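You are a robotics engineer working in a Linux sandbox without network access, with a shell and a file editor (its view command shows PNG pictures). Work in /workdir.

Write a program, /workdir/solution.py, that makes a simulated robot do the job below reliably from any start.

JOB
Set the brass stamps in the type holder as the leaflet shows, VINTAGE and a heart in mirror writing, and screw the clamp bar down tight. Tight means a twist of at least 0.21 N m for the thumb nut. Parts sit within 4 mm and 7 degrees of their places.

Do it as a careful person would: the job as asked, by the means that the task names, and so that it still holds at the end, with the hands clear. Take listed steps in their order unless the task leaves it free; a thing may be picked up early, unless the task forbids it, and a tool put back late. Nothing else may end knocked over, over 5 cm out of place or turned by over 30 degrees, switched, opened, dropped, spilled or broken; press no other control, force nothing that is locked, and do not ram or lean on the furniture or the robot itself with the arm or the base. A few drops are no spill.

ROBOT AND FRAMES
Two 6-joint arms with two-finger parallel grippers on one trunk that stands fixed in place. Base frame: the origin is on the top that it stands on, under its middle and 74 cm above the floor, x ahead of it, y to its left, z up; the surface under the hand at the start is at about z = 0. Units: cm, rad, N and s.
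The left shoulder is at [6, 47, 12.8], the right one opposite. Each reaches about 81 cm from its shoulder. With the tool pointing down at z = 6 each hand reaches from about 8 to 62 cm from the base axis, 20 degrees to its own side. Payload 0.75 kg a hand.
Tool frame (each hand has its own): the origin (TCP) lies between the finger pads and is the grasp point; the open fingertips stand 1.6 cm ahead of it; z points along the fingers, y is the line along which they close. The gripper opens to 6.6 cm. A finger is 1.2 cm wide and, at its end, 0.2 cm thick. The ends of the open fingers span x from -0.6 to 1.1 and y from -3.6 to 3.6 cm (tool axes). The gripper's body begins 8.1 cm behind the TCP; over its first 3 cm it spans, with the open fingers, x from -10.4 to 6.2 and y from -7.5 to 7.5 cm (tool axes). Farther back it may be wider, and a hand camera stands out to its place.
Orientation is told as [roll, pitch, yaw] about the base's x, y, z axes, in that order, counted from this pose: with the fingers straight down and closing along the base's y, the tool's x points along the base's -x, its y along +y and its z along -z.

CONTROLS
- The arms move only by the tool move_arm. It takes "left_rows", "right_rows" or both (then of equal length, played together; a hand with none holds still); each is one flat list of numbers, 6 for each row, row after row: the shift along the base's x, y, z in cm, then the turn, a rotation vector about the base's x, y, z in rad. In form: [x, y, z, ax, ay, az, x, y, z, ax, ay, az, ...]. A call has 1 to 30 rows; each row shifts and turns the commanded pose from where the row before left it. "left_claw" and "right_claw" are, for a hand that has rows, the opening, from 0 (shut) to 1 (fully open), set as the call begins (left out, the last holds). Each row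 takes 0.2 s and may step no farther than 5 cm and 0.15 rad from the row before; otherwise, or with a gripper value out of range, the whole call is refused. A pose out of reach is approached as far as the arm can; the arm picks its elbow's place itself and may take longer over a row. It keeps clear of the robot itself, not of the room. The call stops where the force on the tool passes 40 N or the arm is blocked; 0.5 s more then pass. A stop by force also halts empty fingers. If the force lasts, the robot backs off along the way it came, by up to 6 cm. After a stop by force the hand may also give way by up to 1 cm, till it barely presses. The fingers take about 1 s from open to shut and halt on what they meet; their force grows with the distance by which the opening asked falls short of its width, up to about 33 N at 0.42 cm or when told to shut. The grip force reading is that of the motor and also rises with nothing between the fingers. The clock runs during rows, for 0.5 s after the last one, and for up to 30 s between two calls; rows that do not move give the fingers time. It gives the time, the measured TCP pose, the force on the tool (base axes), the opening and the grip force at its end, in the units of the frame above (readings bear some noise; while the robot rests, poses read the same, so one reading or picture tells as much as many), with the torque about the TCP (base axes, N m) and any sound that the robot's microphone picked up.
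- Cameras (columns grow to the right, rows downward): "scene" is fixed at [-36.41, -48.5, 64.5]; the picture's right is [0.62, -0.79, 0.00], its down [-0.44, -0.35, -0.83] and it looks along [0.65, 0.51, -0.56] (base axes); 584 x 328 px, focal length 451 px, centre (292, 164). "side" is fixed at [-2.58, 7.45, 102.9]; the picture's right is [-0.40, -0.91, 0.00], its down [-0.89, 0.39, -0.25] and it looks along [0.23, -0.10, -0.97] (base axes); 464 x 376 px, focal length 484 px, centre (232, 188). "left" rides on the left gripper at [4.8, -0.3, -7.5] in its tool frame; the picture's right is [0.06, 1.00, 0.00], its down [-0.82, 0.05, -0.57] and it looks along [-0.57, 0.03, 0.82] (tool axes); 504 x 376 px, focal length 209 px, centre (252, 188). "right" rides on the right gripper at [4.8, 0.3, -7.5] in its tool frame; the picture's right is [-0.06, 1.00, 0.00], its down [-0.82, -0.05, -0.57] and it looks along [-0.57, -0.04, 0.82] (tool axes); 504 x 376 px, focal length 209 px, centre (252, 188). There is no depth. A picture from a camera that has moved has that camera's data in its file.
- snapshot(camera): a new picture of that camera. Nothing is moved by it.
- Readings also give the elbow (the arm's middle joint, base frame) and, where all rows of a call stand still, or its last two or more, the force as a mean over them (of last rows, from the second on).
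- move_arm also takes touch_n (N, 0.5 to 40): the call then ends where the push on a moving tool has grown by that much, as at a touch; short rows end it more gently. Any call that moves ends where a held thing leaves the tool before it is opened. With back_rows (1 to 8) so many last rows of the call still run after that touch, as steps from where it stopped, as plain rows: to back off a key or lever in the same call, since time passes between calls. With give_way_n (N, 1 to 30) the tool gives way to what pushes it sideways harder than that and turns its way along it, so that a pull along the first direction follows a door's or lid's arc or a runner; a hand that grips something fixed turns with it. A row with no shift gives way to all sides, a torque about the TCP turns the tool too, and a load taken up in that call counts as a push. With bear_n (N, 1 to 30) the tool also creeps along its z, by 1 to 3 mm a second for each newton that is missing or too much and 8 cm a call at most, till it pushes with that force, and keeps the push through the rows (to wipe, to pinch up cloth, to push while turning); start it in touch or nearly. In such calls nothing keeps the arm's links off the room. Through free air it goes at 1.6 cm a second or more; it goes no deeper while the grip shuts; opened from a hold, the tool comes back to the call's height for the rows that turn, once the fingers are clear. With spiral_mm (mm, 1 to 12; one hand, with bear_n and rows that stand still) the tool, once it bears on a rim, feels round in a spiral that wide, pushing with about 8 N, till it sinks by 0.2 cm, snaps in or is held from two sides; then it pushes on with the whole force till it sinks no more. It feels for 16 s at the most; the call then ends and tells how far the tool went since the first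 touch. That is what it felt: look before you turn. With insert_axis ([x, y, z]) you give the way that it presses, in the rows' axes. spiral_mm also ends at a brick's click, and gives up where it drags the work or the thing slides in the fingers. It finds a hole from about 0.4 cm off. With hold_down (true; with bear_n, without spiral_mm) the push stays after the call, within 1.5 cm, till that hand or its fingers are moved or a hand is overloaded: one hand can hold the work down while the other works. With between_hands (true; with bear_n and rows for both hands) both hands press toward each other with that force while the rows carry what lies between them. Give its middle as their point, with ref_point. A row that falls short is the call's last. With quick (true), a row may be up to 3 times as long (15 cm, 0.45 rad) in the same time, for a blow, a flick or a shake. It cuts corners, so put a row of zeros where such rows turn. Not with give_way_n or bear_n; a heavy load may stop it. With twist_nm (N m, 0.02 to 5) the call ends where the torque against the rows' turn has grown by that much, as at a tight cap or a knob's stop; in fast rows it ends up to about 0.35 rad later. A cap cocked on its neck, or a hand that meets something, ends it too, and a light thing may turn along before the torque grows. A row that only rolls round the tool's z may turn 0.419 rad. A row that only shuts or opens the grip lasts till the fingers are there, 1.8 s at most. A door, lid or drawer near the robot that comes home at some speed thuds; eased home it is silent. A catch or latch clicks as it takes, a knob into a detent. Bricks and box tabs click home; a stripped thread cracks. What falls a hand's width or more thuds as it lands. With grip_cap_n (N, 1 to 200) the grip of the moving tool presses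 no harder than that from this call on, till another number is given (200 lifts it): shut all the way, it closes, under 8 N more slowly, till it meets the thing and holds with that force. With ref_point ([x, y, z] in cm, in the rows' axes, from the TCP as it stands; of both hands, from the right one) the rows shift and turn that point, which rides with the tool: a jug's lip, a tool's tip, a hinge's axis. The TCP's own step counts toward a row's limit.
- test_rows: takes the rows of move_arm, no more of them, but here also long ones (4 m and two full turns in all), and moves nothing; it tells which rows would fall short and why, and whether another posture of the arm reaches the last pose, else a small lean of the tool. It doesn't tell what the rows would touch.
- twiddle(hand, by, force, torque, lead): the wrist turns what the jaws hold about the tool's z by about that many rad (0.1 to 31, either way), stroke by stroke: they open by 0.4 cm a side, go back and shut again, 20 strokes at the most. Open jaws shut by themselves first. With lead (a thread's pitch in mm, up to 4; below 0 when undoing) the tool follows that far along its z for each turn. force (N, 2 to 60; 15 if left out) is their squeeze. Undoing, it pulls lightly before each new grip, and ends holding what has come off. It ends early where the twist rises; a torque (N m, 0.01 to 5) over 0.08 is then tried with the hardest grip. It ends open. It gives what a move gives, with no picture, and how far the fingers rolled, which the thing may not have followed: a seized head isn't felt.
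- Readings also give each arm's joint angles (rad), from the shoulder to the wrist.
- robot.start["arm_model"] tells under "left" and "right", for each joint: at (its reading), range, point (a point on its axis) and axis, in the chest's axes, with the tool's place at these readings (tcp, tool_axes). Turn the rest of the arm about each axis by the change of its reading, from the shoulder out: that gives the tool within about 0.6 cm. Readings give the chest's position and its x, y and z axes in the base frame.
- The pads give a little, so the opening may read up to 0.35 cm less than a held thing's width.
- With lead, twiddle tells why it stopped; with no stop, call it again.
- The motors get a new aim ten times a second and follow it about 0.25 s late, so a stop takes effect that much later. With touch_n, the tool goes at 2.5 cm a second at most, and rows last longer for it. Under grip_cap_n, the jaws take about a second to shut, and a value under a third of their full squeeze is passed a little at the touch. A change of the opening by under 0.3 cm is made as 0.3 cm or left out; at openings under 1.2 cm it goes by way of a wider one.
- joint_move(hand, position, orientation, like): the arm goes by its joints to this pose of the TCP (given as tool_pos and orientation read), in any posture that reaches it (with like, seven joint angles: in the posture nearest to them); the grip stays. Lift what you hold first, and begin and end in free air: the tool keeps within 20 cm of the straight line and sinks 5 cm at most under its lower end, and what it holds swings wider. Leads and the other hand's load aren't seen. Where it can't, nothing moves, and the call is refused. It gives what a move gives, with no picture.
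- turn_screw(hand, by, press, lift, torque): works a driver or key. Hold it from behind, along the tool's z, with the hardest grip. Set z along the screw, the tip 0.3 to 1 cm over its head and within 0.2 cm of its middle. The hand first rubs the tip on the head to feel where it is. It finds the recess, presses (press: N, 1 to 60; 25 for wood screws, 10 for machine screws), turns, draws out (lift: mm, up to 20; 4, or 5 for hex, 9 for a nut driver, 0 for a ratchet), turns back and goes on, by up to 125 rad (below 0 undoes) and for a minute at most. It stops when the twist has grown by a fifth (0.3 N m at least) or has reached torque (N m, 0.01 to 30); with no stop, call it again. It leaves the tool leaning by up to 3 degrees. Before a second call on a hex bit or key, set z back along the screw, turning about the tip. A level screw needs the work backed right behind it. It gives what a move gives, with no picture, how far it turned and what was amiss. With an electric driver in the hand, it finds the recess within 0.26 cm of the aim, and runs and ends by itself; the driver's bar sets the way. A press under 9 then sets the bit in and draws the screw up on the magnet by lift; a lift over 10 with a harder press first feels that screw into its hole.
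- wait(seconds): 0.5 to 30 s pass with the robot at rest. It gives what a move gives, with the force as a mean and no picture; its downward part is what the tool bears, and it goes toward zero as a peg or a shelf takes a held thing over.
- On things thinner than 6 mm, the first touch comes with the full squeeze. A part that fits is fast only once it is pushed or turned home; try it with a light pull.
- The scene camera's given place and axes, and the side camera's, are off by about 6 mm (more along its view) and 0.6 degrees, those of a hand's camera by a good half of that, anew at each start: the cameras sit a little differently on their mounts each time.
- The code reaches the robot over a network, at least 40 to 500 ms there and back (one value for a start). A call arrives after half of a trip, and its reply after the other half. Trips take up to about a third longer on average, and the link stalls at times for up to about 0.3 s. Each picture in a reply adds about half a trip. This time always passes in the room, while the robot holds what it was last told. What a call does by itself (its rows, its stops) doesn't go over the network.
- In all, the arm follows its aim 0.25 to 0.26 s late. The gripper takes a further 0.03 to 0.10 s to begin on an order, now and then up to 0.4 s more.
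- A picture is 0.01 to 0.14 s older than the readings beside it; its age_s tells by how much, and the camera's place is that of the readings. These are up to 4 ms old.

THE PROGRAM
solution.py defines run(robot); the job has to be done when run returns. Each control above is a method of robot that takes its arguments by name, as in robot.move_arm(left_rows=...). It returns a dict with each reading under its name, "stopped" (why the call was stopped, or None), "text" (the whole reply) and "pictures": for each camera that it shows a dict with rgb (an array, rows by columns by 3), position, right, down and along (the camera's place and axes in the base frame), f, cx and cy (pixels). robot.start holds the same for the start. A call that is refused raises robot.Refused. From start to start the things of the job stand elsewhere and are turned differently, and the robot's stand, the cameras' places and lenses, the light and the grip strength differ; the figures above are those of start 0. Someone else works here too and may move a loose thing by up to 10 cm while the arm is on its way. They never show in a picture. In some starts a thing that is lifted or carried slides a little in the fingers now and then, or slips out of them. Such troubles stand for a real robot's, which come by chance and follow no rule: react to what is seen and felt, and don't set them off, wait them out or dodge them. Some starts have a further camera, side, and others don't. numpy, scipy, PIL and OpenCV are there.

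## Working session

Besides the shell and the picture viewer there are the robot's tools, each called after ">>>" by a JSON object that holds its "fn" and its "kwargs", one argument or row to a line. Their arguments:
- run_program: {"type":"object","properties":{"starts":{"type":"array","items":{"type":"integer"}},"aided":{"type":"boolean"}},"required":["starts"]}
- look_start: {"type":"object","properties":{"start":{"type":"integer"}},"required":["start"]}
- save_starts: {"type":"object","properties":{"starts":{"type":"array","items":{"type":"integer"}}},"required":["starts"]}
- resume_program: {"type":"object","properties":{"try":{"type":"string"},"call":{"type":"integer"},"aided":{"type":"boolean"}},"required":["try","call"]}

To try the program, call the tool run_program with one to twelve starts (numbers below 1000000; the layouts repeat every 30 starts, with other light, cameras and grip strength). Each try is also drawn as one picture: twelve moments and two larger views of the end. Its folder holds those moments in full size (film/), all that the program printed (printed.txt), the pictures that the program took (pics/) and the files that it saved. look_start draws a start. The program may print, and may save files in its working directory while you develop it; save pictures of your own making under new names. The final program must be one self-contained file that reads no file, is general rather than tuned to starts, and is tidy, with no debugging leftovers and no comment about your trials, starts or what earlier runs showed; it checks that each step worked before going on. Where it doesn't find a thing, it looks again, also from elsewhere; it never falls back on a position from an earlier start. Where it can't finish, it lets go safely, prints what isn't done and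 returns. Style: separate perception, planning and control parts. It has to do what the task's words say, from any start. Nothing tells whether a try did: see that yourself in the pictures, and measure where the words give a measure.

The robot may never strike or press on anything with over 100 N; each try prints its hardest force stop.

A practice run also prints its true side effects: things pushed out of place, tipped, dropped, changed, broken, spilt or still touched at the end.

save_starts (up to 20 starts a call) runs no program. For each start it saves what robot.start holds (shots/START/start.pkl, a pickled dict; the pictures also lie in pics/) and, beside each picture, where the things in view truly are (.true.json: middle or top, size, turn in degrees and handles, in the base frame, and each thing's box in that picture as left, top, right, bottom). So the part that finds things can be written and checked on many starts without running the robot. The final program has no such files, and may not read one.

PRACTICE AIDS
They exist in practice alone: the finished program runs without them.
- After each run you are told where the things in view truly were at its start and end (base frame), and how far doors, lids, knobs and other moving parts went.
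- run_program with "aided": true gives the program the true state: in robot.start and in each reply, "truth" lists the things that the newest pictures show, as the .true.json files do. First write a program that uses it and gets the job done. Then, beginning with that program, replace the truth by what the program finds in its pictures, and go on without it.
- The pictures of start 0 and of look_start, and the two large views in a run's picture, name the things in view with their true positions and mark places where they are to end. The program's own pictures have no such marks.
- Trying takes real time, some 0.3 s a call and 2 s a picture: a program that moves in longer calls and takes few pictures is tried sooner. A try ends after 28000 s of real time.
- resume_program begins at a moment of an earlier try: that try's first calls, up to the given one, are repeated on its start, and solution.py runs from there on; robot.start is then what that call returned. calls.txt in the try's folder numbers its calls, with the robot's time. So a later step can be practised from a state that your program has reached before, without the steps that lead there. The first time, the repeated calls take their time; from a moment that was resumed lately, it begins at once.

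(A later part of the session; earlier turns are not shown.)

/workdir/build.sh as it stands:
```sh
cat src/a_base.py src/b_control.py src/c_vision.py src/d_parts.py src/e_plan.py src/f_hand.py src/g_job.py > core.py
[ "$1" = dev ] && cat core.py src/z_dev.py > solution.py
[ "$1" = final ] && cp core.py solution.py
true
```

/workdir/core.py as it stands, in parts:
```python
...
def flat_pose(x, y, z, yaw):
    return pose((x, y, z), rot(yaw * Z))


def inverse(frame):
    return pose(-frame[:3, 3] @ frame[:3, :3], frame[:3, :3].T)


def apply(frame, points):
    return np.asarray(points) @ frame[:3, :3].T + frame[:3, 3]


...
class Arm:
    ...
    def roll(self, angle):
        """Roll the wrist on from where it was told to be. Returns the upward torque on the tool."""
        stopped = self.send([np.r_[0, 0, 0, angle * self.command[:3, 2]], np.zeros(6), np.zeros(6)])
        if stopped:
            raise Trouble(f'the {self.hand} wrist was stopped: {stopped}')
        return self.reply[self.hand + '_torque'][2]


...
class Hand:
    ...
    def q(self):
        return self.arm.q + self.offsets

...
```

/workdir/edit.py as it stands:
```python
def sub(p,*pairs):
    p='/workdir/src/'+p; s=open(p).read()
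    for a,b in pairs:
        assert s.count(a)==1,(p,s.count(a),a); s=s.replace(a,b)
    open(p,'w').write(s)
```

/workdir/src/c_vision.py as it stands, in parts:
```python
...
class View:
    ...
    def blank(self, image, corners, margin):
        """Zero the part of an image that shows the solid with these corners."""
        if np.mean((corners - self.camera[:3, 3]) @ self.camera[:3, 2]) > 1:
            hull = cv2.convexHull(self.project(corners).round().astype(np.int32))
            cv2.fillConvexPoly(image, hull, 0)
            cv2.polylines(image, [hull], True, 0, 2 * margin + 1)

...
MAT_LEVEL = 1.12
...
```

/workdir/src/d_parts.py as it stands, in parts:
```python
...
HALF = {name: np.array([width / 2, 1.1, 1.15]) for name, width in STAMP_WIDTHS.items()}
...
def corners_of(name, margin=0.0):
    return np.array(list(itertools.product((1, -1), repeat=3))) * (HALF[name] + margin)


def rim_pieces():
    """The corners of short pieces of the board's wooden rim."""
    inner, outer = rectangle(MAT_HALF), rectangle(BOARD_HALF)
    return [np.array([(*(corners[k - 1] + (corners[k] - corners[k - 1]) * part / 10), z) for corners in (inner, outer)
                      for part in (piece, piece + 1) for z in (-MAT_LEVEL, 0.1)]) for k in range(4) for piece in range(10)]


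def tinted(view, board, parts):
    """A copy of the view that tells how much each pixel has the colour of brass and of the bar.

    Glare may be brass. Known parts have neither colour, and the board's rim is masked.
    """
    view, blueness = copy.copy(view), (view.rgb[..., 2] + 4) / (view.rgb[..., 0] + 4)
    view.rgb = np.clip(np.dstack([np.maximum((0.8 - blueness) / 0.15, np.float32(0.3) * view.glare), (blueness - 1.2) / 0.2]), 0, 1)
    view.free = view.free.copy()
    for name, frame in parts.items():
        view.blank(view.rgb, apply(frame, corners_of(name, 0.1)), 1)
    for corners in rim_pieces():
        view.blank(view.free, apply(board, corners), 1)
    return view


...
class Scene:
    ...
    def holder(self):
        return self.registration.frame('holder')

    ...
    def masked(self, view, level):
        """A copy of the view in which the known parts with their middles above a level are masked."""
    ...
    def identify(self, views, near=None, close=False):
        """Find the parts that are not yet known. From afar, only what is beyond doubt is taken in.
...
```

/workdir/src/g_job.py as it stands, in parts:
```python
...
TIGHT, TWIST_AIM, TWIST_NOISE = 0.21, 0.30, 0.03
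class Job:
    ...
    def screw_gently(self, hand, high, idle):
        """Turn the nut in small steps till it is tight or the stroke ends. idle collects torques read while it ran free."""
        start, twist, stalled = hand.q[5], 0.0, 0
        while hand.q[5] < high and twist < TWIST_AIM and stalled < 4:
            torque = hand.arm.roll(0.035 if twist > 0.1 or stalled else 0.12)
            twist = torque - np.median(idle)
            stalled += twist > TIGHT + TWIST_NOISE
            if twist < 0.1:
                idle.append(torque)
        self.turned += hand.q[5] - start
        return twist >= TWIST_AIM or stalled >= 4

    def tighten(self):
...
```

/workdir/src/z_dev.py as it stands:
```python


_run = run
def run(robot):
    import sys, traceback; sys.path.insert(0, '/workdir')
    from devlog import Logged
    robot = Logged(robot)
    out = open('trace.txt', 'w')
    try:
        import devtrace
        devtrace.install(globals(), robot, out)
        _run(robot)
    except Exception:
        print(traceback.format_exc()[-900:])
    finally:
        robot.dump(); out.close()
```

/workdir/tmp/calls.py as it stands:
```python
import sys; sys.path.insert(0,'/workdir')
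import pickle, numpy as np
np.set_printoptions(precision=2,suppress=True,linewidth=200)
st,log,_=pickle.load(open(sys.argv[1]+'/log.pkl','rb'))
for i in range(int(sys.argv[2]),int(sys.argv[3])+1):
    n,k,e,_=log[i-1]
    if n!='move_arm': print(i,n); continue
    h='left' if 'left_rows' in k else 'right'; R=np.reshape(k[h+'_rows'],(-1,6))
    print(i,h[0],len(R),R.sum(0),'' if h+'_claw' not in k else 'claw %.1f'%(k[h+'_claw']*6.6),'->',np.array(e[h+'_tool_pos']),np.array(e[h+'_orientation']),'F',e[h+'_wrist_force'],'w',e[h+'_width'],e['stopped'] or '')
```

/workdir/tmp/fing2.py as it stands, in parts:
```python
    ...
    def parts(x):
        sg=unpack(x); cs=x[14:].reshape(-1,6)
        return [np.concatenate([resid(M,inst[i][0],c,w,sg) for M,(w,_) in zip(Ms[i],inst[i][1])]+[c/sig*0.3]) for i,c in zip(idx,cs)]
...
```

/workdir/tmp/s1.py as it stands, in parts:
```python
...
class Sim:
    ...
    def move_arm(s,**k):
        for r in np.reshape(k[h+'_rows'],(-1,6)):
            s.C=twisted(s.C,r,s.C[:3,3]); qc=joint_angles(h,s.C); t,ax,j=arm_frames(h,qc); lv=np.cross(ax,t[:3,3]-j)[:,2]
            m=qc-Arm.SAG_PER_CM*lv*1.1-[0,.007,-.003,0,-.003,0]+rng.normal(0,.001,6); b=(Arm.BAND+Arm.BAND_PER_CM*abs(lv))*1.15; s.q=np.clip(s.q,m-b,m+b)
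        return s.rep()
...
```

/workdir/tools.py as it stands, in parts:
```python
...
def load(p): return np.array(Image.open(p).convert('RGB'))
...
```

```bash
cd /workdir && python - <<'EOF'
from edit import sub
sub('d_parts.py',
('''    Glare may be brass. Known parts have neither colour, and the board's rim is masked.
    """
    view, blueness = copy.copy(view), (view.rgb[..., 2] + 4) / (view.rgb[..., 0] + 4)
    view.rgb = np.clip(np.dstack([np.maximum((0.8 - blueness) / 0.15, np.float32(0.3) * view.glare), (blueness - 1.2) / 0.2]), 0, 1)
    view.free = view.free.copy()
    for name, frame in parts.items():
        view.blank(view.rgb, apply(frame, corners_of(name, 0.1)), 1)
    for corners in rim_pieces():
        view.blank(view.free, apply(board, corners), 1)
    return view
''','''    Glare, and the colour of wood on the board's rim, leave that open. Known parts have neither colour.
    """
    view, blueness = copy.copy(view), (view.rgb[..., 2] + 4) / (view.rgb[..., 0] + 4)
    off_rim = np.ones_like(view.free)
    for corners in rim_pieces():
        view.blank(off_rim, apply(board, corners), 1)
    brass = np.minimum((0.8 - blueness) / 0.15, np.maximum(np.where(off_rim, 1, 0.35), (0.63 - blueness) / 0.1))
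    view.rgb = np.clip(np.dstack([np.maximum(brass, 0.3 * view.glare), (blueness - 1.2) / 0.2]), 0, 1).astype(np.float32)
    for name, frame in parts.items():
        view.blank(view.rgb, apply(frame, corners_of(name, 0.1)), 1)
    return view
'''))
EOF
sh build.sh
cat > tmp/d16.py <<'EOF'
import sys; sys.path.insert(0,'/workdir')
from dev import *; from core import *
import time,glob
TN=devtrace.TN
for f in sorted(glob.glob('tmp/id_*.pkl')) if len(sys.argv)<2 else ['tmp/id_%s.pkl'%s for s in sys.argv[1:]]:
    out=[]
    for (i,n,sc,a,k,r),T in pickle.load(open(f,'rb')):
        for v in a[0]: v.rgb=v.rgb.astype(np.float32)
        h=T['type holder']; G=sc.holder@inverse(flat_pose(*h['centre'][:2],MAT_LEVEL,np.radians(h['yaw'])))
        pos={m:apply(G,T[TN[m]]['centre']) for m in HALF if TN[m] in T}
        before=set(sc.parts); sc.identify(*a,**k)
        bad=[m for m in sc.parts if m in pos and np.linalg.norm(sc.parts[m][:2,3]-pos[m][:2])>1.2]
        near=lambda u:min((np.linalg.norm(u[:2]-p[:2]).round(1),m) for m,p in pos.items())
        if not k:
            lost=[m for m in sc.sought if m in pos and not any(np.linalg.norm(u[:2]-pos[m][:2])<3 for u in sc.unknown)]
            out.append('%d survey sought %s LOST %s false %s'%(i,','.join(sc.sought),lost,[u[:2].round().tolist() for u in sc.unknown if near(u)[0]>3 or near(u)[1] not in sc.sought]))
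        else:
            miss=[m for m in sc.sought if m in pos and np.linalg.norm(a[1][:2]-pos[m][:2])<3]
            if miss: out.append('%d MISS %s'%(i,miss))
        if bad: out.append('BAD %s'%bad)
    print(f[7:-4],*out,sep=' | ')
EOF
python tmp/d16.py
```

```text
30 | 67 survey sought G,bar,nut LOST [] false []
31 | 67 survey sought T,A,bar,nut LOST [] false []
32 | 67 survey sought I,A,bar,nut LOST [] false []
34 | 67 survey sought I,A,E,bar LOST [] false []
64 | 67 survey sought I,A,E,bar LOST [] false []
65 | 67 survey sought I,N,L,bar LOST [] false []
68 | 67 survey sought N,A,bar,nut LOST [] false []
71 | 67 survey sought T,A,G,bar,nut LOST [] false []
72 | 67 survey sought V,E,bar LOST [] false []
75 | 67 survey sought I,A,bar LOST [] false []
80 | 67 survey sought I,T,A,bar LOST [] false []
83 | 67 survey sought A,G,bar LOST [] false []
```

```bash
cd /workdir; python tmp/calls.py runs/015_start83 570 581 | cut -c1-150; grep -n "gently" runs/015_start83/trace.txt | cut -c1-330 | tail -3; cat > solution.py <<'EOF'
import numpy as np
def run(robot):
    r=robot.start
    h='left' if r['left_tool_pos'][2]<8 else 'right'
    def mv(a,claw=None):
        k={h+'_rows':[0,0,0,0,0,-a]+[0]*12}
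        if claw is not None: k[h+'_claw']=claw
        return robot.move_arm(**k)
    def yaw():
        t=[t for t in robot.snapshot(camera=h)['truth'] if t['name']=='thumb nut']
        return t[0]['yaw'] if t else None
    print('gripped',r[h+'_torque'][2],yaw())
    mv(0,4/6.6); print('open',yaw())
    for _ in range(3): mv(-0.13)
    print('idle',[mv(0.035)[h+'_torque'][2] for _ in range(5)])
    mv(0,0.0); print('on ',[(mv(0.035)[h+'_torque'][2],int(yaw())) for _ in range(9)])
    mv(0,4/6.6); print('idle',[mv(-0.035)[h+'_torque'][2] for _ in range(5)])
    mv(0,0.0); print('off',[(mv(-0.035)[h+'_torque'][2],int(yaw())) for _ in range(14)])
EOF
```

```text
570 l 3 [ 0.28  0.26  0.62 -0.   -0.    0.02]  -> [22.58 -7.78  5.76] [0.07 0.02 1.52] F [1.9, -6.2, -0.4] w 4.03 
571 l 3 [-0.64 -0.36  0.27 -0.01 -0.01 -0.03]  -> [22.5  -7.86  5.85] [0.07 0.02 1.52] F [1.1, -3.0, -0.1] w 4.03 
572 l 2 [0. 0. 0. 0. 0. 0.] claw 0.0 -> [22.44 -7.83  5.86] [0.07 0.02 1.52] F [1.3, 0.4, 0.4] w 2.86 
573 l 3 [ 0.    0.    0.   -0.01 -0.01 -0.12]  -> [22.43 -7.88  5.86] [0.07 0.03 1.41] F [1.7, -4.2, -0.5] w 2.84 
574 l 3 [ 0.    0.    0.   -0.   -0.   -0.03]  -> [22.44 -7.84  5.87] [0.07 0.02 1.37] F [-2.9, 6.6, -2.5] w 2.84 
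575 l 3 [ 0.    0.    0.   -0.   -0.   -0.03]  -> [22.44 -7.85  5.87] [0.07 0.03 1.33] F [0.1, -0.9, 0.1] w 2.84 
576 l 3 [ 0.    0.    0.   -0.   -0.   -0.03]  -> [22.42 -7.87  5.88] [0.06 0.03 1.3 ] F [-3.6, 6.3, -2.2] w 2.84 
577 l 3 [ 0.    0.    0.   -0.   -0.   -0.03]  -> [22.41 -7.86  5.9 ] [0.06 0.03 1.27] F [-3.2, 6.3, -2.7] w 2.86 
578 l 3 [ 0.    0.    0.   -0.   -0.   -0.03]  -> [22.39 -7.87  5.91] [0.06 0.03 1.23] F [-1.9, 4.2, -0.7] w 2.86 
579 l 3 [ 0.    0.    0.   -0.   -0.   -0.03]  -> [22.37 -7.9   5.92] [0.06 0.03 1.2 ] F [-3.7, 8.6, -1.8] w 2.88 
580 l 2 [0. 0. 0. 0. 0. 0.] claw 4.0 -> [22.39 -7.95  5.69] [0.06 0.04 1.19] F [0.8, -4.4, -0.5] w 3.98 
581 l 4 [ 0.15  0.17  3.96  0.01  0.01 -0.01]  -> [22.43 -8.01 10.88] [0.06 0.04 1.17] F [-2.3, 6.6, -1.2] w 3.98 
149: 505    gently 26.9 False idle 0.07 [0.03 0.03 0.08 0.06 0.07 0.05 0.06 0.1  0.12 0.07 0.06 0.08 0.13 0.07 0.06 0.08 0.03 0.08 0.09 0.08 0.05 0.07 0.08 0.08 0.1  0.07 0.05] [-5.43 -0.02  4.27]
150: 562    gently 32.3 False idle 0.08 [0.08 0.09 0.08 0.09 0.08 0.06 0.09 0.06 0.11 0.09 0.09 0.07 0.1  0.05 0.09 0.1  0.06 0.08 0.07 0.06 0.07 0.06 0.07 0.1  0.1  0.06 0.09 0.11 0.09 0.08 0.06 0.08 0.08 0.08 0.11 0.06 0.07 0.06 0.1
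152: 579    gently 32.6 True idle 0.08 [0.23 0.29 0.37 0.2  0.35 0.35 0.34] [-5.54  0.18  4.16]
```

>>> {"fn": "resume_program", "kwargs": {
  "try": "015_start83",
  "call": 579,
  "aided": true
}}

```text
start 83: the program ran to its end; ended at 1030 s after 65 calls; force stops 0; side effects: type nut is still touched; picture: runs/016_start83/film.png
truly, at the start (base frame, cm): type holder middle [20.1, -3.2, 2.6], turned 114.0 degrees; letter v stamp middle [35.3, -0.5, 2.3], turned 86.0 degrees; letter i stamp middle [32.2, -27.7, 2.3], turned -15.0 degrees; letter n stamp middle [15.1, -30.4, 2.3], turned 157.0 degrees; letter t stamp middle [32.7, 6.9, 2.3], turned -123.0 degrees; letter a stamp middle [27.7, -41.6, 1.1], turned 12.0 degrees; letter g stamp middle [41.2, -23.8, 2.3], turned 102.0 degrees; letter e stamp middle [19.0, -22.2, 2.3], turned 146.0 degrees; heart stamp middle [34.3, -10.6, 2.3], turned -174.0 degrees; blue clamp bar middle [33.6, 17.8, 1.6], turned -151.0 degrees; thumb nut middle [23.0, 21.4, 1.7], turned 69.0 degrees; letter h stamp middle [37.5, 4.0, 2.3], turned -90.0 degrees; letter l stamp middle [37.5, -19.5, 2.3], turned -94.0 degrees; leaflet middle [54.2, -9.6, 13.3], turned -92.0 degrees; type board middle [29.0, -8.0, 0.6], turned -90.0 degrees
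truly, at the end (base frame, cm): type holder middle [20.1, -3.1, 2.6], turned 114.0 degrees; letter v stamp middle [14.5, 9.7, 3.7], turned 113.0 degrees; letter i stamp middle [15.2, 8.3, 3.7], turned -67.0 degrees; letter n stamp middle [15.8, 6.9, 3.7], turned 113.0 degrees; letter t stamp middle [16.5, 5.3, 3.7], turned 113.0 degrees; letter a stamp middle [17.3, 3.5, 3.7], turned 113.0 degrees; letter g stamp middle [18.1, 1.4, 3.7], turned 113.0 degrees; letter e stamp middle [19.0, -0.3, 3.7], turned 113.0 degrees; heart stamp middle [19.8, -2.2, 3.7], turned 113.0 degrees; blue clamp bar middle [21.7, -6.7, 3.0], turned 115.0 degrees; thumb nut middle [22.3, -8.1, 4.1], turned -163.0 degrees; type board middle [29.0, -8.0, 0.6], turned -90.0 degrees; letter l stamp middle [37.5, -19.5, 2.3], turned -94.0 degrees; letter h stamp middle [37.5, 4.0, 2.3], turned -90.0 degrees; leaflet middle [54.2, -9.6, 13.3], turned -92.0 degrees
gripped 0.34 -178.0
open -178.0
idle [0.06, 0.05, 0.03, 0.04, 0.03]
on  [(0.27, -178), (0.32, -178), (0.38, -178), (0.33, -178), (0.32, -178), (0.33, -179), (0.11, -179), (0.18, -179), (0.14, -179)]
idle [-0.05, -0.02, -0.03, -0.06, -0.05]
off [(-0.16, -177), (-0.21, -177), (-0.25, -177), (-0.22, -177), (-0.22, -177), (-0.29, -177), (-0.34, -177), (-0.29, -175), (-0.17, -173), (-0.16, -171), (-0.14, -169), (-0.11, -167), (-0.09, -165), (-0.08, -163)]
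```

>>> {"fn": "resume_program", "kwargs": {
  "try": "015_start72",
  "call": 723,
  "aided": true
}}

```text
start 72: the program ran to its end; ended at 1504 s after 65 calls; force stops 0; side effects: type nut is still touched; picture: runs/017_start72/film.png
truly, at the start (base frame, cm): type holder middle [21.7, 9.1, 2.6], turned -95.0 degrees; letter v stamp middle [41.1, -15.9, 2.3], turned -164.0 degrees; letter i stamp middle [14.2, -22.3, 1.2], turned 177.0 degrees; letter n stamp middle [28.8, -26.6, 2.3], turned -148.0 degrees; letter t stamp middle [32.6, -9.8, 2.3], turned -18.0 degrees; letter a stamp middle [15.5, -27.7, 2.3], turned 95.0 degrees; letter g stamp middle [35.8, -21.1, 2.3], turned 68.0 degrees; letter e stamp middle [21.5, -36.0, 0.8], turned 169.0 degrees; heart stamp middle [40.6, -8.6, 2.3], turned 164.0 degrees; blue clamp bar middle [37.0, 19.5, 1.6], turned -86.0 degrees; thumb nut middle [29.9, 25.9, 1.7], turned 171.0 degrees; letter h stamp middle [37.5, 9.0, 2.3], turned -90.0 degrees; type board middle [29.0, -3.0, 0.6], turned -90.0 degrees; leaflet middle [53.5, -3.0, 13.3], turned -90.0 degrees; letter l stamp middle [37.5, -14.5, 2.3], turned -94.0 degrees
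truly, at the end (base frame, cm): type holder middle [21.7, 9.1, 2.6], turned -95.0 degrees; letter v stamp middle [20.5, -4.9, 3.7], turned -95.0 degrees; letter i stamp middle [20.7, -3.3, 3.7], turned 85.0 degrees; letter n stamp middle [20.7, -1.7, 3.7], turned -95.0 degrees; letter t stamp middle [20.9, 0.0, 3.7], turned -95.0 degrees; letter a stamp middle [21.1, 2.0, 3.7], turned -95.0 degrees; letter g stamp middle [21.2, 4.2, 3.7], turned -95.0 degrees; letter e stamp middle [21.4, 6.1, 3.7], turned -95.0 degrees; heart stamp middle [21.7, 8.2, 3.7], turned -95.0 degrees; blue clamp bar middle [22.0, 13.2, 3.0], turned -95.0 degrees; thumb nut middle [22.2, 14.6, 4.1], turned 81.0 degrees; letter h stamp middle [37.5, 9.0, 2.3], turned -90.0 degrees; type board middle [29.0, -3.0, 0.6], turned -90.0 degrees; letter l stamp middle [37.5, -14.5, 2.3], turned -94.0 degrees; leaflet middle [53.5, -3.0, 13.3], turned -90.0 degrees
gripped 0.41 59.0
open 59.0
idle [0.01, 0.03, 0.05, 0.05, 0.02]
on  [(0.1, 59), (0.13, 59), (0.12, 59), (0.24, 59), (0.21, 59), (0.34, 58), (0.43, 58), (0.36, 58), (0.34, 57)]
idle [-0.04, -0.04, -0.04, -0.02, -0.07]
off [(-0.29, 57), (-0.37, 58), (-0.37, 58), (-0.27, 60), (-0.23, 62), (-0.19, 64), (-0.21, 66), (-0.1, 68), (-0.12, 70), (-0.02, 73), (-0.09, 75), (-0.09, 77), (-0.09, 79), (-0.05, 81)]
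```

```bash
cd /workdir && python - <<'EOF'
from edit import sub
sub('g_job.py',('''        start, twist, stalled = hand.q[5], 0.0, 0
        while hand.q[5] < high and twist < TWIST_AIM and stalled < 4:
            torque = hand.arm.roll(0.035 if twist > 0.1 or stalled else 0.12)
            twist = torque - np.median(idle)
            stalled += twist > TIGHT + TWIST_NOISE
            if twist < 0.1:
                idle.append(torque)
        self.turned += hand.q[5] - start
        return twist >= TWIST_AIM or stalled >= 4
''','''        start, twists, tight = hand.q[5], np.zeros(1), False
        while hand.q[5] < high and not tight:
            torque = hand.arm.roll(0.035 if twists[-3:].max() > 0.1 else 0.12)
            twists = np.append(twists, torque - np.median(idle))
            if twists[-3:].max() < 0.1:
                idle.append(torque)
            # A weak grip slips on the nut before the aim is reached.
            tight = np.sum(twists > TWIST_AIM) >= 2 or np.sum(twists > TIGHT + TWIST_NOISE) >= 6
        self.turned += hand.q[5] - start
        return tight
'''))
EOF
sh build.sh dev && python -c "import solution"
```

```text
(no output)
```

>>> {"fn": "run_program", "kwargs": {
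  "starts": [90,91,92,96,97,99,103,111,117,119],
  "aided": true
}}

```text
start 90: the program ran to its end; ended at 874 s after 480 calls; force stops 0; side effects: none; picture: runs/018_start90/film.png
truly, at the start (base frame, cm): type holder middle [21.0, 5.5, 2.6], turned -90.0 degrees; letter v stamp middle [29.6, 20.5, 2.3], turned -176.0 degrees; letter i stamp middle [15.6, -21.8, 2.3], turned -9.0 degrees; letter n stamp middle [28.6, -28.8, 2.3], turned 141.0 degrees; letter t stamp middle [34.6, -13.2, 2.3], turned 75.0 degrees; letter a stamp middle [14.6, -3.0, 2.3], turned -165.0 degrees; letter g stamp middle [36.0, -0.4, 2.3], turned -28.0 degrees; letter e stamp middle [16.0, -25.6, 2.3], turned 12.0 degrees; heart stamp middle [28.0, 11.0, 2.3], turned 102.0 degrees; blue clamp bar middle [35.1, 34.0, 1.1], turned 177.0 degrees; thumb nut middle [39.0, 27.0, 1.2], turned -171.0 degrees; letter l stamp middle [32.5, -9.5, 2.3], turned -94.0 degrees; letter h stamp middle [32.5, 14.0, 2.3], turned -90.0 degrees; leaflet middle [48.5, 2.0, 13.3], turned -90.0 degrees; type board middle [24.0, 2.0, 0.6], turned -90.0 degrees
truly, at the end (base frame, cm): type holder middle [21.0, 5.5, 2.6], turned -90.0 degrees; letter v stamp middle [21.0, -8.5, 3.7], turned -90.0 degrees; letter i stamp middle [21.0, -6.9, 3.7], turned -90.0 degrees; letter n stamp middle [21.0, -5.4, 3.7], turned 90.0 degrees; letter t stamp middle [21.0, -3.6, 3.7], turned -90.0 degrees; letter a stamp middle [21.0, -1.7, 3.7], turned -90.0 degrees; letter g stamp middle [21.0, 0.6, 3.7], turned -90.0 degrees; letter e stamp middle [21.0, 2.5, 3.7], turned -90.0 degrees; heart stamp middle [21.0, 4.5, 3.7], turned -90.0 degrees; blue clamp bar middle [21.0, 9.5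, 3.0], turned -90.0 degrees; thumb nut middle [21.0, 11.0, 4.1], turned 64.0 degrees; letter h stamp middle [32.5, 14.0, 2.3], turned -90.0 degrees; letter l stamp middle [32.5, -9.5, 2.3], turned -94.0 degrees
[480] Done: the line is set and the clamp is tight.

start 91: the program ran to its end; ended at 1786 s after 976 calls; force stops 0; side effects: none; picture: runs/018_start91/film.png
truly, at the start (base frame, cm): type holder middle [20.1, 0.5, 2.6], turned -89.0 degrees; letter v stamp middle [33.2, 4.6, 2.3], turned 176.0 degrees; letter i stamp middle [17.6, -26.1, 2.3], turned 155.0 degrees; letter n stamp middle [11.3, -12.9, 2.3], turned -68.0 degrees; letter t stamp middle [36.1, -24.5, 2.3], turned 1.0 degrees; letter a stamp middle [16.0, -32.7, 2.3], turned -62.0 degrees; letter g stamp middle [31.7, -24.8, 2.3], turned -72.0 degrees; letter e stamp middle [13.4, -18.7, 2.3], turned 152.0 degrees; heart stamp middle [33.7, -10.8, 2.3], turned -89.0 degrees; blue clamp bar middle [37.3, 24.6, 1.4], turned 68.0 degrees; thumb nut middle [29.4, 29.0, 1.3], turned -40.0 degrees; leaflet middle [48.5, -3.0, 13.3], turned -90.0 degrees; letter h stamp middle [31.4, 9.2, 2.3], turned -89.0 degrees; type board middle [23.1, -3.0, 0.6], turned -89.0 degrees; letter l stamp middle [31.8, -14.3, 2.3], turned -93.0 degrees
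truly, at the end (base frame, cm): type holder middle [20.1, 0.4, 2.6], turned -89.0 degrees; letter v stamp middle [20.4, -13.5, 3.7], turned -89.0 degrees; letter i stamp middle [20.3, -11.9, 3.7], turned 91.0 degrees; letter n stamp middle [20.3, -10.4, 3.7], turned -89.0 degrees; letter t stamp middle [20.2, -8.6, 3.7], turned -89.0 degrees; letter a stamp middle [20.2, -6.7, 3.7], turned -89.0 degrees; letter g stamp middle [20.2, -4.5, 3.7], turned -89.0 degrees; letter e stamp middle [20.1, -2.6, 3.7], turned -89.0 degrees; heart stamp middle [20.1, -0.5, 3.7], turned -89.0 degrees; blue clamp bar middle [37.3, 24.6, 1.4], turned 69.0 degrees; thumb nut middle [29.4, 29.0, 1.3], turned -40.0 degrees; letter l stamp middle [31.9, -14.3, 2.3], turned -93.0 degrees; leaflet middle [34.9, 84.0, 13.3], turned -90.0 degrees; letter h stamp middle [31.4, 9.2, 2.3], turned -89.0 degrees
[325] Setback: not seated: T
[374] Setback: not found: T
[424] Setback: not found: T
[474] Setback: not found: T
[524] Setback: not found: T
[574] Setback: not found: T
[624] Setback: not found: T
[674] Setback: not found: T
[724] Setback: not found: T
[774] Setback: not found: T
[824] Setback: not found: T
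[874] Setback: not found: T
[924] Setback: not found: T
[974] Setback: not found: T
[976] Not done: T is not in its place; bar is not in its place; nut is not in its place; the nut is not tight

start 92: the program ran to its end; ended at 1012 s after 495 calls; force stops 0; side effects: none; picture: runs/018_start92/film.png
truly, at the start (base frame, cm): type holder middle [26.0, 0.5, 2.6], turned -90.0 degrees; letter v stamp middle [32.5, 7.8, 2.3], turned 144.0 degrees; letter i stamp middle [25.8, -34.7, 1.2], turned -95.0 degrees; letter n stamp middle [35.9, -31.2, 2.3], turned 159.0 degrees; letter t stamp middle [36.3, -1.6, 2.3], turned 96.0 degrees; letter a stamp middle [15.3, -26.4, 2.3], turned 56.0 degrees; letter g stamp middle [32.9, -14.5, 2.3], turned 5.0 degrees; letter e stamp middle [32.2, -22.0, 2.3], turned 153.0 degrees; heart stamp middle [37.8, 13.2, 2.3], turned 153.0 degrees; blue clamp bar middle [18.1, -4.1, 1.6], turned -112.0 degrees; thumb nut middle [40.5, 29.1, 1.2], turned -37.0 degrees; letter h stamp middle [37.5, 9.0, 2.3], turned -90.0 degrees; letter l stamp middle [37.5, -14.5, 2.3], turned -94.0 degrees; type board middle [29.0, -3.0, 0.6], turned -90.0 degrees; leaflet middle [54.2, -2.2, 13.3], turned -91.0 degrees
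truly, at the end (base frame, cm): type holder middle [26.0, 0.6, 2.6], turned -90.0 degrees; letter v stamp middle [26.0, -13.4, 3.7], turned -90.0 degrees; letter i stamp middle [25.9, -11.8, 3.7], turned 90.0 degrees; letter n stamp middle [25.9, -10.3, 3.7], turned 90.0 degrees; letter t stamp middle [26.0, -8.5, 3.7], turned -90.0 degrees; letter a stamp middle [26.0, -6.6, 3.7], turned -90.0 degrees; letter g stamp middle [26.0, -4.4, 3.7], turned -90.0 degrees; letter e stamp middle [26.0, -2.4, 3.7], turned -90.0 degrees; heart stamp middle [25.9, -0.4, 3.7], turned -90.0 degrees; blue clamp bar middle [26.0, 4.6, 3.0], turned -90.0 degrees; thumb nut middle [26.0, 6.1, 4.1], turned -124.0 degrees; letter l stamp middle [37.5, -14.5, 2.3], turned -94.0 degrees; leaflet middle [39.9, 84.0, 13.3], turned -90.0 degrees; letter h stamp middle [37.5, 9.0, 2.3], turned -90.0 degrees
[129] Setback: the right arm was stopped: stopped in row 4 (right hand): the held thing left the tool; the commanded pose is now the measured one
[495] Done: the line is set and the clamp is tight.

start 96: the program ran to its end; ended at 1000 s after 517 calls; force stops 0; side effects: none; picture: runs/018_start96/film.png
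truly, at the start (base frame, cm): type holder middle [17.3, -2.9, 2.6], turned -91.0 degrees; letter v stamp middle [28.6, -4.6, 2.3], turned -30.0 degrees; letter i stamp middle [11.2, -27.9, 2.3], turned 59.0 degrees; letter n stamp middle [23.8, -13.4, 2.3], turned -108.0 degrees; letter t stamp middle [35.7, 3.3, 2.3], turned -68.0 degrees; letter a stamp middle [37.4, -28.3, 2.3], turned 121.0 degrees; letter g stamp middle [34.7, -19.2, 2.3], turned -39.0 degrees; letter e stamp middle [15.2, -25.3, 2.3], turned -36.0 degrees; heart stamp middle [28.2, 3.9, 2.3], turned 106.0 degrees; blue clamp bar middle [33.3, 28.4, 1.5], turned -21.0 degrees; thumb nut middle [23.1, 18.7, 1.7], turned -156.0 degrees; letter h stamp middle [32.5, 9.0, 2.3], turned -90.0 degrees; letter l stamp middle [32.5, -14.5, 2.3], turned -94.0 degrees; leaflet middle [48.5, -3.0, 13.3], turned -90.0 degrees; type board middle [24.0, -3.0, 0.6], turned -90.0 degrees
truly, at the end (base frame, cm): type holder middle [17.3, -2.9, 2.6], turned -91.0 degrees; letter v stamp middle [17.1, -16.8, 3.7], turned -91.0 degrees; letter i stamp middle [17.1, -15.2, 3.7], turned -91.0 degrees; letter n stamp middle [17.1, -13.7, 3.7], turned 89.0 degrees; letter t stamp middle [17.2, -11.9, 3.7], turned -91.0 degrees; letter a stamp middle [17.1, -10.0, 3.7], turned -91.0 degrees; letter g stamp middle [17.2, -7.8, 3.7], turned -91.0 degrees; letter e stamp middle [17.2, -5.9, 3.7], turned -91.0 degrees; heart stamp middle [17.2, -3.8, 3.7], turned -91.0 degrees; blue clamp bar middle [17.3, 1.2, 3.0], turned -91.0 degrees; thumb nut middle [17.4, 2.6, 4.1], turned 97.0 degrees; letter l stamp middle [32.5, -14.5, 2.3], turned -94.0 degrees; leaflet middle [34.9, 84.0, 13.3], turned -90.0 degrees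; letter h stamp middle [32.5, 9.0, 2.3], turned -90.0 degrees
[517] Done: the line is set and the clamp is tight.

start 97: the program ran to its end; ended at 938 s after 566 calls; force stops 0; side effects: none; picture: runs/018_start97/film.png
truly, at the start (base frame, cm): type holder middle [16.7, -4.4, 2.6], turned 66.0 degrees; letter v stamp middle [31.4, 2.0, 2.3], turned -90.0 degrees; letter i stamp middle [27.2, -26.6, 2.3], turned 10.0 degrees; letter n stamp middle [23.4, -32.9, 2.3], turned -22.0 degrees; letter t stamp middle [34.4, -9.8, 2.3], turned -78.0 degrees; letter a stamp middle [33.3, -30.2, 2.3], turned -71.0 degrees; letter g stamp middle [31.3, -21.0, 2.3], turned -95.0 degrees; letter e stamp middle [29.1, -32.5, 2.3], turned -23.0 degrees; heart stamp middle [35.7, -18.1, 2.3], turned -91.0 degrees; blue clamp bar middle [26.6, 18.5, 1.6], turned 9.0 degrees; thumb nut middle [19.4, 24.9, 1.7], turned 101.0 degrees; letter h stamp middle [31.9, 8.0, 2.3], turned -90.0 degrees; letter l stamp middle [31.8, -15.5, 2.3], turned -95.0 degrees; type board middle [23.4, -4.0, 0.6], turned -90.0 degrees; leaflet middle [49.4, -4.8, 13.3], turned -90.0 degrees
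truly, at the end (base frame, cm): type holder middle [16.8, -4.4, 2.6], turned 66.0 degrees; letter v stamp middle [22.5, 8.4, 3.7], turned 66.0 degrees; letter i stamp middle [21.8, 6.9, 3.7], turned 66.0 degrees; letter n stamp middle [21.3, 5.5, 3.7], turned 66.0 degrees; letter t stamp middle [20.5, 3.9, 3.7], turned 66.0 degrees; letter a stamp middle [19.7, 2.2, 3.7], turned 66.0 degrees; letter g stamp middle [18.8, 0.1, 3.7], turned 66.0 degrees; letter e stamp middle [18.0, -1.6, 3.7], turned 66.0 degrees; heart stamp middle [17.1, -3.5, 3.7], turned 66.0 degrees; blue clamp bar middle [15.1, -8.0, 3.0], turned 67.0 degrees; thumb nut middle [14.5, -9.4, 4.1], turned -25.0 degrees; letter l stamp middle [31.9, -15.5, 2.3], turned -95.0 degrees; leaflet middle [34.9, 84.0, 13.3], turned -90.0 degrees; letter h stamp middle [31.9, 8.0, 2.3], turned -90.0 degrees
[178] Setback: the right arm was stopped: stopped in row 14 (right hand): the held thing left the tool; the commanded pose is now the measured one
[566] Done: the line is set and the clamp is tight.

start 99: the program ran to its end; ended at 1144 s after 578 calls; force stops 0; side effects: none; picture: runs/018_start99/film.png
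truly, at the start (base frame, cm): type holder middle [18.3, 11.5, 2.6], turned 94.0 degrees; letter v stamp middle [32.8, -4.2, 2.3], turned 112.0 degrees; letter i stamp middle [26.4, -24.5, 2.3], turned -159.0 degrees; letter n stamp middle [26.4, -15.7, 2.3], turned 180.0 degrees; letter t stamp middle [38.9, 1.0, 2.3], turned 88.0 degrees; letter a stamp middle [39.2, -22.2, 2.3], turned 171.0 degrees; letter g stamp middle [39.5, 6.5, 2.3], turned 162.0 degrees; letter e stamp middle [18.5, -21.8, 2.3], turned -158.0 degrees; heart stamp middle [34.8, 8.8, 2.3], turned -122.0 degrees; blue clamp bar middle [36.0, 33.4, 1.5], turned 104.0 degrees; thumb nut middle [34.3, 24.0, 1.7], turned -178.0 degrees; letter l stamp middle [37.5, -9.5, 2.3], turned -94.0 degrees; type board middle [29.0, 2.0, 0.6], turned -90.0 degrees; letter h stamp middle [37.5, 14.0, 2.3], turned -90.0 degrees; leaflet middle [54.1, -0.3, 13.3], turned -90.0 degrees
truly, at the end (base frame, cm): type holder middle [18.4, 11.4, 2.6], turned 94.0 degrees; letter v stamp middle [17.5, 25.4, 3.7], turned 94.0 degrees; letter i stamp middle [17.6, 23.8, 3.7], turned -86.0 degrees; letter n stamp middle [17.7, 22.3, 3.7], turned -86.0 degrees; letter t stamp middle [17.8, 20.5, 3.7], turned 94.0 degrees; letter a stamp middle [18.0, 18.6, 3.7], turned 94.0 degrees; letter g stamp middle [18.1, 16.4, 3.7], turned 94.0 degrees; letter e stamp middle [18.1, 14.5, 3.7], turned 94.0 degrees; heart stamp middle [18.3, 12.4, 3.7], turned 94.0 degrees; blue clamp bar middle [18.6, 7.5, 3.0], turned 94.0 degrees; thumb nut middle [18.7, 6.0, 4.1], turned 43.0 degrees; letter h stamp middle [37.5, 14.0, 2.3], turned -90.0 degrees; letter l stamp middle [37.5, -9.5, 2.3], turned -94.0 degrees
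[304] Setback: the left arm was stopped: stopped in row 4 (left hand): the held thing left the tool; the commanded pose is now the measured one
[578] Done: the line is set and the clamp is tight.

start 103: the program ran to its end; ended at 988 s after 572 calls; force stops 0; side effects: none; picture: runs/018_start103/film.png
truly, at the start (base frame, cm): type holder middle [26.0, 5.5, 2.6], turned -90.0 degrees; letter v stamp middle [39.2, -3.0, 2.3], turned 99.0 degrees; letter i stamp middle [19.4, -8.4, 2.3], turned 80.0 degrees; letter n stamp middle [23.0, -13.9, 2.3], turned 17.0 degrees; letter t stamp middle [38.6, 19.6, 2.3], turned -67.0 degrees; letter a stamp middle [23.0, -27.5, 2.3], turned 134.0 degrees; letter g stamp middle [39.8, -14.7, 2.3], turned -118.0 degrees; letter e stamp middle [16.4, -12.9, 2.3], turned 54.0 degrees; heart stamp middle [33.4, -9.0, 2.3], turned -161.0 degrees; blue clamp bar middle [44.0, 28.9, 1.4], turned -23.0 degrees; thumb nut middle [22.4, 26.6, 1.7], turned 177.0 degrees; letter l stamp middle [37.5, -9.5, 2.3], turned -94.0 degrees; letter h stamp middle [37.5, 14.0, 2.3], turned -90.0 degrees; type board middle [29.0, 2.0, 0.6], turned -90.0 degrees; leaflet middle [53.8, 2.3, 13.3], turned -90.0 degrees
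truly, at the end (base frame, cm): type holder middle [26.0, 5.5, 2.6], turned -90.0 degrees; letter v stamp middle [25.9, -8.5, 3.7], turned -90.0 degrees; letter i stamp middle [26.0, -6.9, 3.7], turned -90.0 degrees; letter n stamp middle [26.0, -5.3, 3.7], turned 90.0 degrees; letter t stamp middle [26.0, -3.6, 3.7], turned -90.0 degrees; letter a stamp middle [26.0, -1.6, 3.7], turned -90.0 degrees; letter g stamp middle [26.0, 0.6, 3.7], turned -90.0 degrees; letter e stamp middle [26.0, 2.5, 3.7], turned -90.0 degrees; heart stamp middle [26.0, 4.5, 3.7], turned -90.0 degrees; blue clamp bar middle [26.0, 9.6, 3.0], turned -90.0 degrees; thumb nut middle [26.0, 11.0, 4.1], turned 72.0 degrees; letter h stamp middle [37.5, 14.0, 2.3], turned -90.0 degrees; letter l stamp middle [37.5, -9.5, 2.3], turned -94.0 degrees
[162] Setback: the right arm was stopped: stopped in row 4 (right hand): the held thing left the tool; the commanded pose is now the measured one
[338] Setback: the left arm was stopped: stopped in row 5 (left hand): the held thing left the tool; the commanded pose is now the measured one
[572] Done: the line is set and the clamp is tight.

start 111: the program ran to its end; ended at 1032 s after 515 calls; force stops 0; side effects: none; picture: runs/018_start111/film.png
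truly, at the start (base frame, cm): type holder middle [30.5, 6.6, 2.6], turned -89.0 degrees; letter v stamp middle [37.7, -17.6, 2.3], turned 91.0 degrees; letter i stamp middle [24.8, -20.0, 2.3], turned 107.0 degrees; letter n stamp middle [41.7, -20.3, 2.3], turned 53.0 degrees; letter t stamp middle [46.4, -7.8, 2.3], turned -176.0 degrees; letter a stamp middle [24.9, -11.2, 2.3], turned 108.0 degrees; letter g stamp middle [42.0, -2.3, 2.3], turned 35.0 degrees; letter e stamp middle [24.5, -2.8, 2.3], turned -64.0 degrees; heart stamp middle [37.6, -6.9, 2.3], turned 13.0 degrees; blue clamp bar middle [32.7, 30.5, 1.6], turned -68.0 degrees; thumb nut middle [47.7, 32.8, 1.5], turned 90.0 degrees; letter l stamp middle [42.2, -8.3, 2.3], turned -94.0 degrees; type board middle [33.6, 3.1, 0.6], turned -89.0 degrees; letter h stamp middle [41.9, 15.2, 2.3], turned -89.0 degrees; leaflet middle [58.5, 2.0, 13.3], turned -90.0 degrees
truly, at the end (base frame, cm): type holder middle [30.6, 6.5, 2.6], turned -90.0 degrees; letter v stamp middle [30.6, -7.5, 3.7], turned -90.0 degrees; letter i stamp middle [30.7, -5.9, 3.7], turned -90.0 degrees; letter n stamp middle [30.6, -4.3, 3.7], turned -90.0 degrees; letter t stamp middle [30.7, -2.6, 3.7], turned -90.0 degrees; letter a stamp middle [30.6, -0.6, 3.7], turned -90.0 degrees; letter g stamp middle [30.6, 1.6, 3.7], turned -90.0 degrees; letter e stamp middle [30.6, 3.5, 3.7], turned -90.0 degrees; heart stamp middle [30.6, 5.5, 3.7], turned -90.0 degrees; blue clamp bar middle [30.6, 10.6, 3.0], turned -90.0 degrees; thumb nut middle [30.5, 12.0, 4.1], turned -88.0 degrees; letter h stamp middle [41.9, 15.2, 2.3], turned -89.0 degrees; letter l stamp middle [42.2, -8.3, 2.3], turned -94.0 degrees
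[515] Done: the line is set and the clamp is tight.

start 117: the program ran to its end; ended at 1270 s after 719 calls; force stops 0; side effects: none; picture: runs/018_start117/film.png
truly, at the start (base frame, cm): type holder middle [17.0, -15.3, 2.6], turned 88.0 degrees; letter v stamp middle [36.3, 3.6, 2.3], turned -176.0 degrees; letter i stamp middle [28.3, -18.5, 2.3], turned -157.0 degrees; letter n stamp middle [38.0, -21.1, 2.3], turned -136.0 degrees; letter t stamp middle [40.6, -4.7, 2.3], turned 47.0 degrees; letter a stamp middle [16.6, 4.4, 2.3], turned 69.0 degrees; letter g stamp middle [33.1, -15.7, 2.3], turned -47.0 degrees; letter e stamp middle [26.9, -25.2, 2.3], turned -84.0 degrees; heart stamp middle [32.5, 22.8, 2.3], turned -64.0 degrees; blue clamp bar middle [34.5, 29.8, 1.6], turned -133.0 degrees; thumb nut middle [28.7, 8.0, 1.7], turned -147.0 degrees; letter h stamp middle [37.5, 14.0, 2.3], turned -90.0 degrees; type board middle [29.0, 2.0, 0.6], turned -90.0 degrees; leaflet middle [54.0, 0.5, 13.3], turned -89.0 degrees; letter l stamp middle [37.5, -9.5, 2.3], turned -94.0 degrees
truly, at the end (base frame, cm): type holder middle [17.0, -15.3, 2.6], turned 88.0 degrees; letter v stamp middle [36.3, 3.6, 2.3], turned -176.0 degrees; letter i stamp middle [28.3, -18.5, 2.3], turned -157.0 degrees; letter n stamp middle [38.0, -21.1, 2.3], turned -136.0 degrees; letter t stamp middle [40.6, -4.7, 2.3], turned 47.0 degrees; letter a stamp middle [16.6, 4.4, 2.3], turned 69.0 degrees; letter g stamp middle [33.1, -15.7, 2.3], turned -47.0 degrees; letter e stamp middle [26.9, -25.2, 2.3], turned -84.0 degrees; heart stamp middle [32.5, 22.8, 2.3], turned -64.0 degrees; blue clamp bar middle [34.5, 29.8, 1.6], turned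 -133.0 degrees; thumb nut middle [28.7, 8.0, 1.7], turned -147.0 degrees; letter h stamp middle [37.5, 14.0, 2.3], turned -90.0 degrees; letter l stamp middle [37.5, -9.5, 2.3], turned -94.0 degrees
[67] Setback: the board, the holder or the leaflet was not found
[117] Setback: the board, the holder or the leaflet was not found
[167] Setback: the board, the holder or the leaflet was not found
[217] Setback: the board, the holder or the leaflet was not found
[267] Setback: the board, the holder or the leaflet was not found
[317] Setback: the board, the holder or the leaflet was not found
[367] Setback: the board, the holder or the leaflet was not found
[417] Setback: the board, the holder or the leaflet was not found
[467] Setback: the board, the holder or the leaflet was not found
[517] Setback: the board, the holder or the leaflet was not found
[567] Setback: the board, the holder or the leaflet was not found
[617] Setback: the board, the holder or the leaflet was not found
[667] Setback: the board, the holder or the leaflet was not found
[717] Setback: the board, the holder or the leaflet was not found
[719] Not done: V is not in its place; I is not in its place; N is not in its place; T is not in its place; A is not in its place; G is not in its place; E is not in its place; heart is not in its place; bar is not in its place; nut is not in its place; the nut is not tight

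start 119: the program ran to its end; ended at 932 s after 539 calls; force stops 0; side effects: none; picture: runs/018_start119/film.png
truly, at the start (base frame, cm): type holder middle [26.0, 5.5, 2.6], turned -90.0 degrees; letter v stamp middle [33.0, 4.5, 2.3], turned 14.0 degrees; letter i stamp middle [32.2, -27.4, 2.3], turned 10.0 degrees; letter n stamp middle [31.8, -18.8, 2.3], turned 145.0 degrees; letter t stamp middle [37.9, 9.0, 2.3], turned 83.0 degrees; letter a stamp middle [15.5, -10.8, 2.3], turned -113.0 degrees; letter g stamp middle [37.7, -16.2, 2.3], turned -1.0 degrees; letter e stamp middle [19.5, -6.2, 2.3], turned 101.0 degrees; heart stamp middle [37.4, -4.3, 2.3], turned 72.0 degrees; blue clamp bar middle [26.1, 33.6, 1.4], turned 13.0 degrees; thumb nut middle [43.7, 31.8, 1.4], turned -114.0 degrees; letter l stamp middle [37.5, -9.5, 2.3], turned -94.0 degrees; letter h stamp middle [37.5, 14.0, 2.3], turned -90.0 degrees; type board middle [29.0, 2.0, 0.6], turned -90.0 degrees; leaflet middle [53.5, 2.0, 13.3], turned -90.0 degrees
truly, at the end (base frame, cm): type holder middle [26.0, 5.5, 2.6], turned -90.0 degrees; letter v stamp middle [26.0, -8.5, 3.7], turned -90.0 degrees; letter i stamp middle [25.9, -6.9, 3.7], turned -90.0 degrees; letter n stamp middle [26.0, -5.4, 3.7], turned 90.0 degrees; letter t stamp middle [26.0, -3.6, 3.7], turned -90.0 degrees; letter a stamp middle [26.0, -1.7, 3.7], turned -90.0 degrees; letter g stamp middle [26.0, 0.5, 3.7], turned -90.0 degrees; letter e stamp middle [25.9, 2.4, 3.7], turned -90.0 degrees; heart stamp middle [26.0, 4.5, 3.7], turned -90.0 degrees; blue clamp bar middle [26.0, 9.4, 3.0], turned -90.0 degrees; thumb nut middle [26.0, 10.9, 4.1], turned 100.0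 degrees; letter h stamp middle [37.5, 14.0, 2.3], turned -90.0 degrees; letter l stamp middle [37.5, -9.5, 2.3], turned -94.0 degrees
[326] Setback: the left arm was stopped: stopped in row 5 (left hand): the held thing left the tool; the commanded pose is now the measured one
[539] Done: the line is set and the clamp is tight.
```

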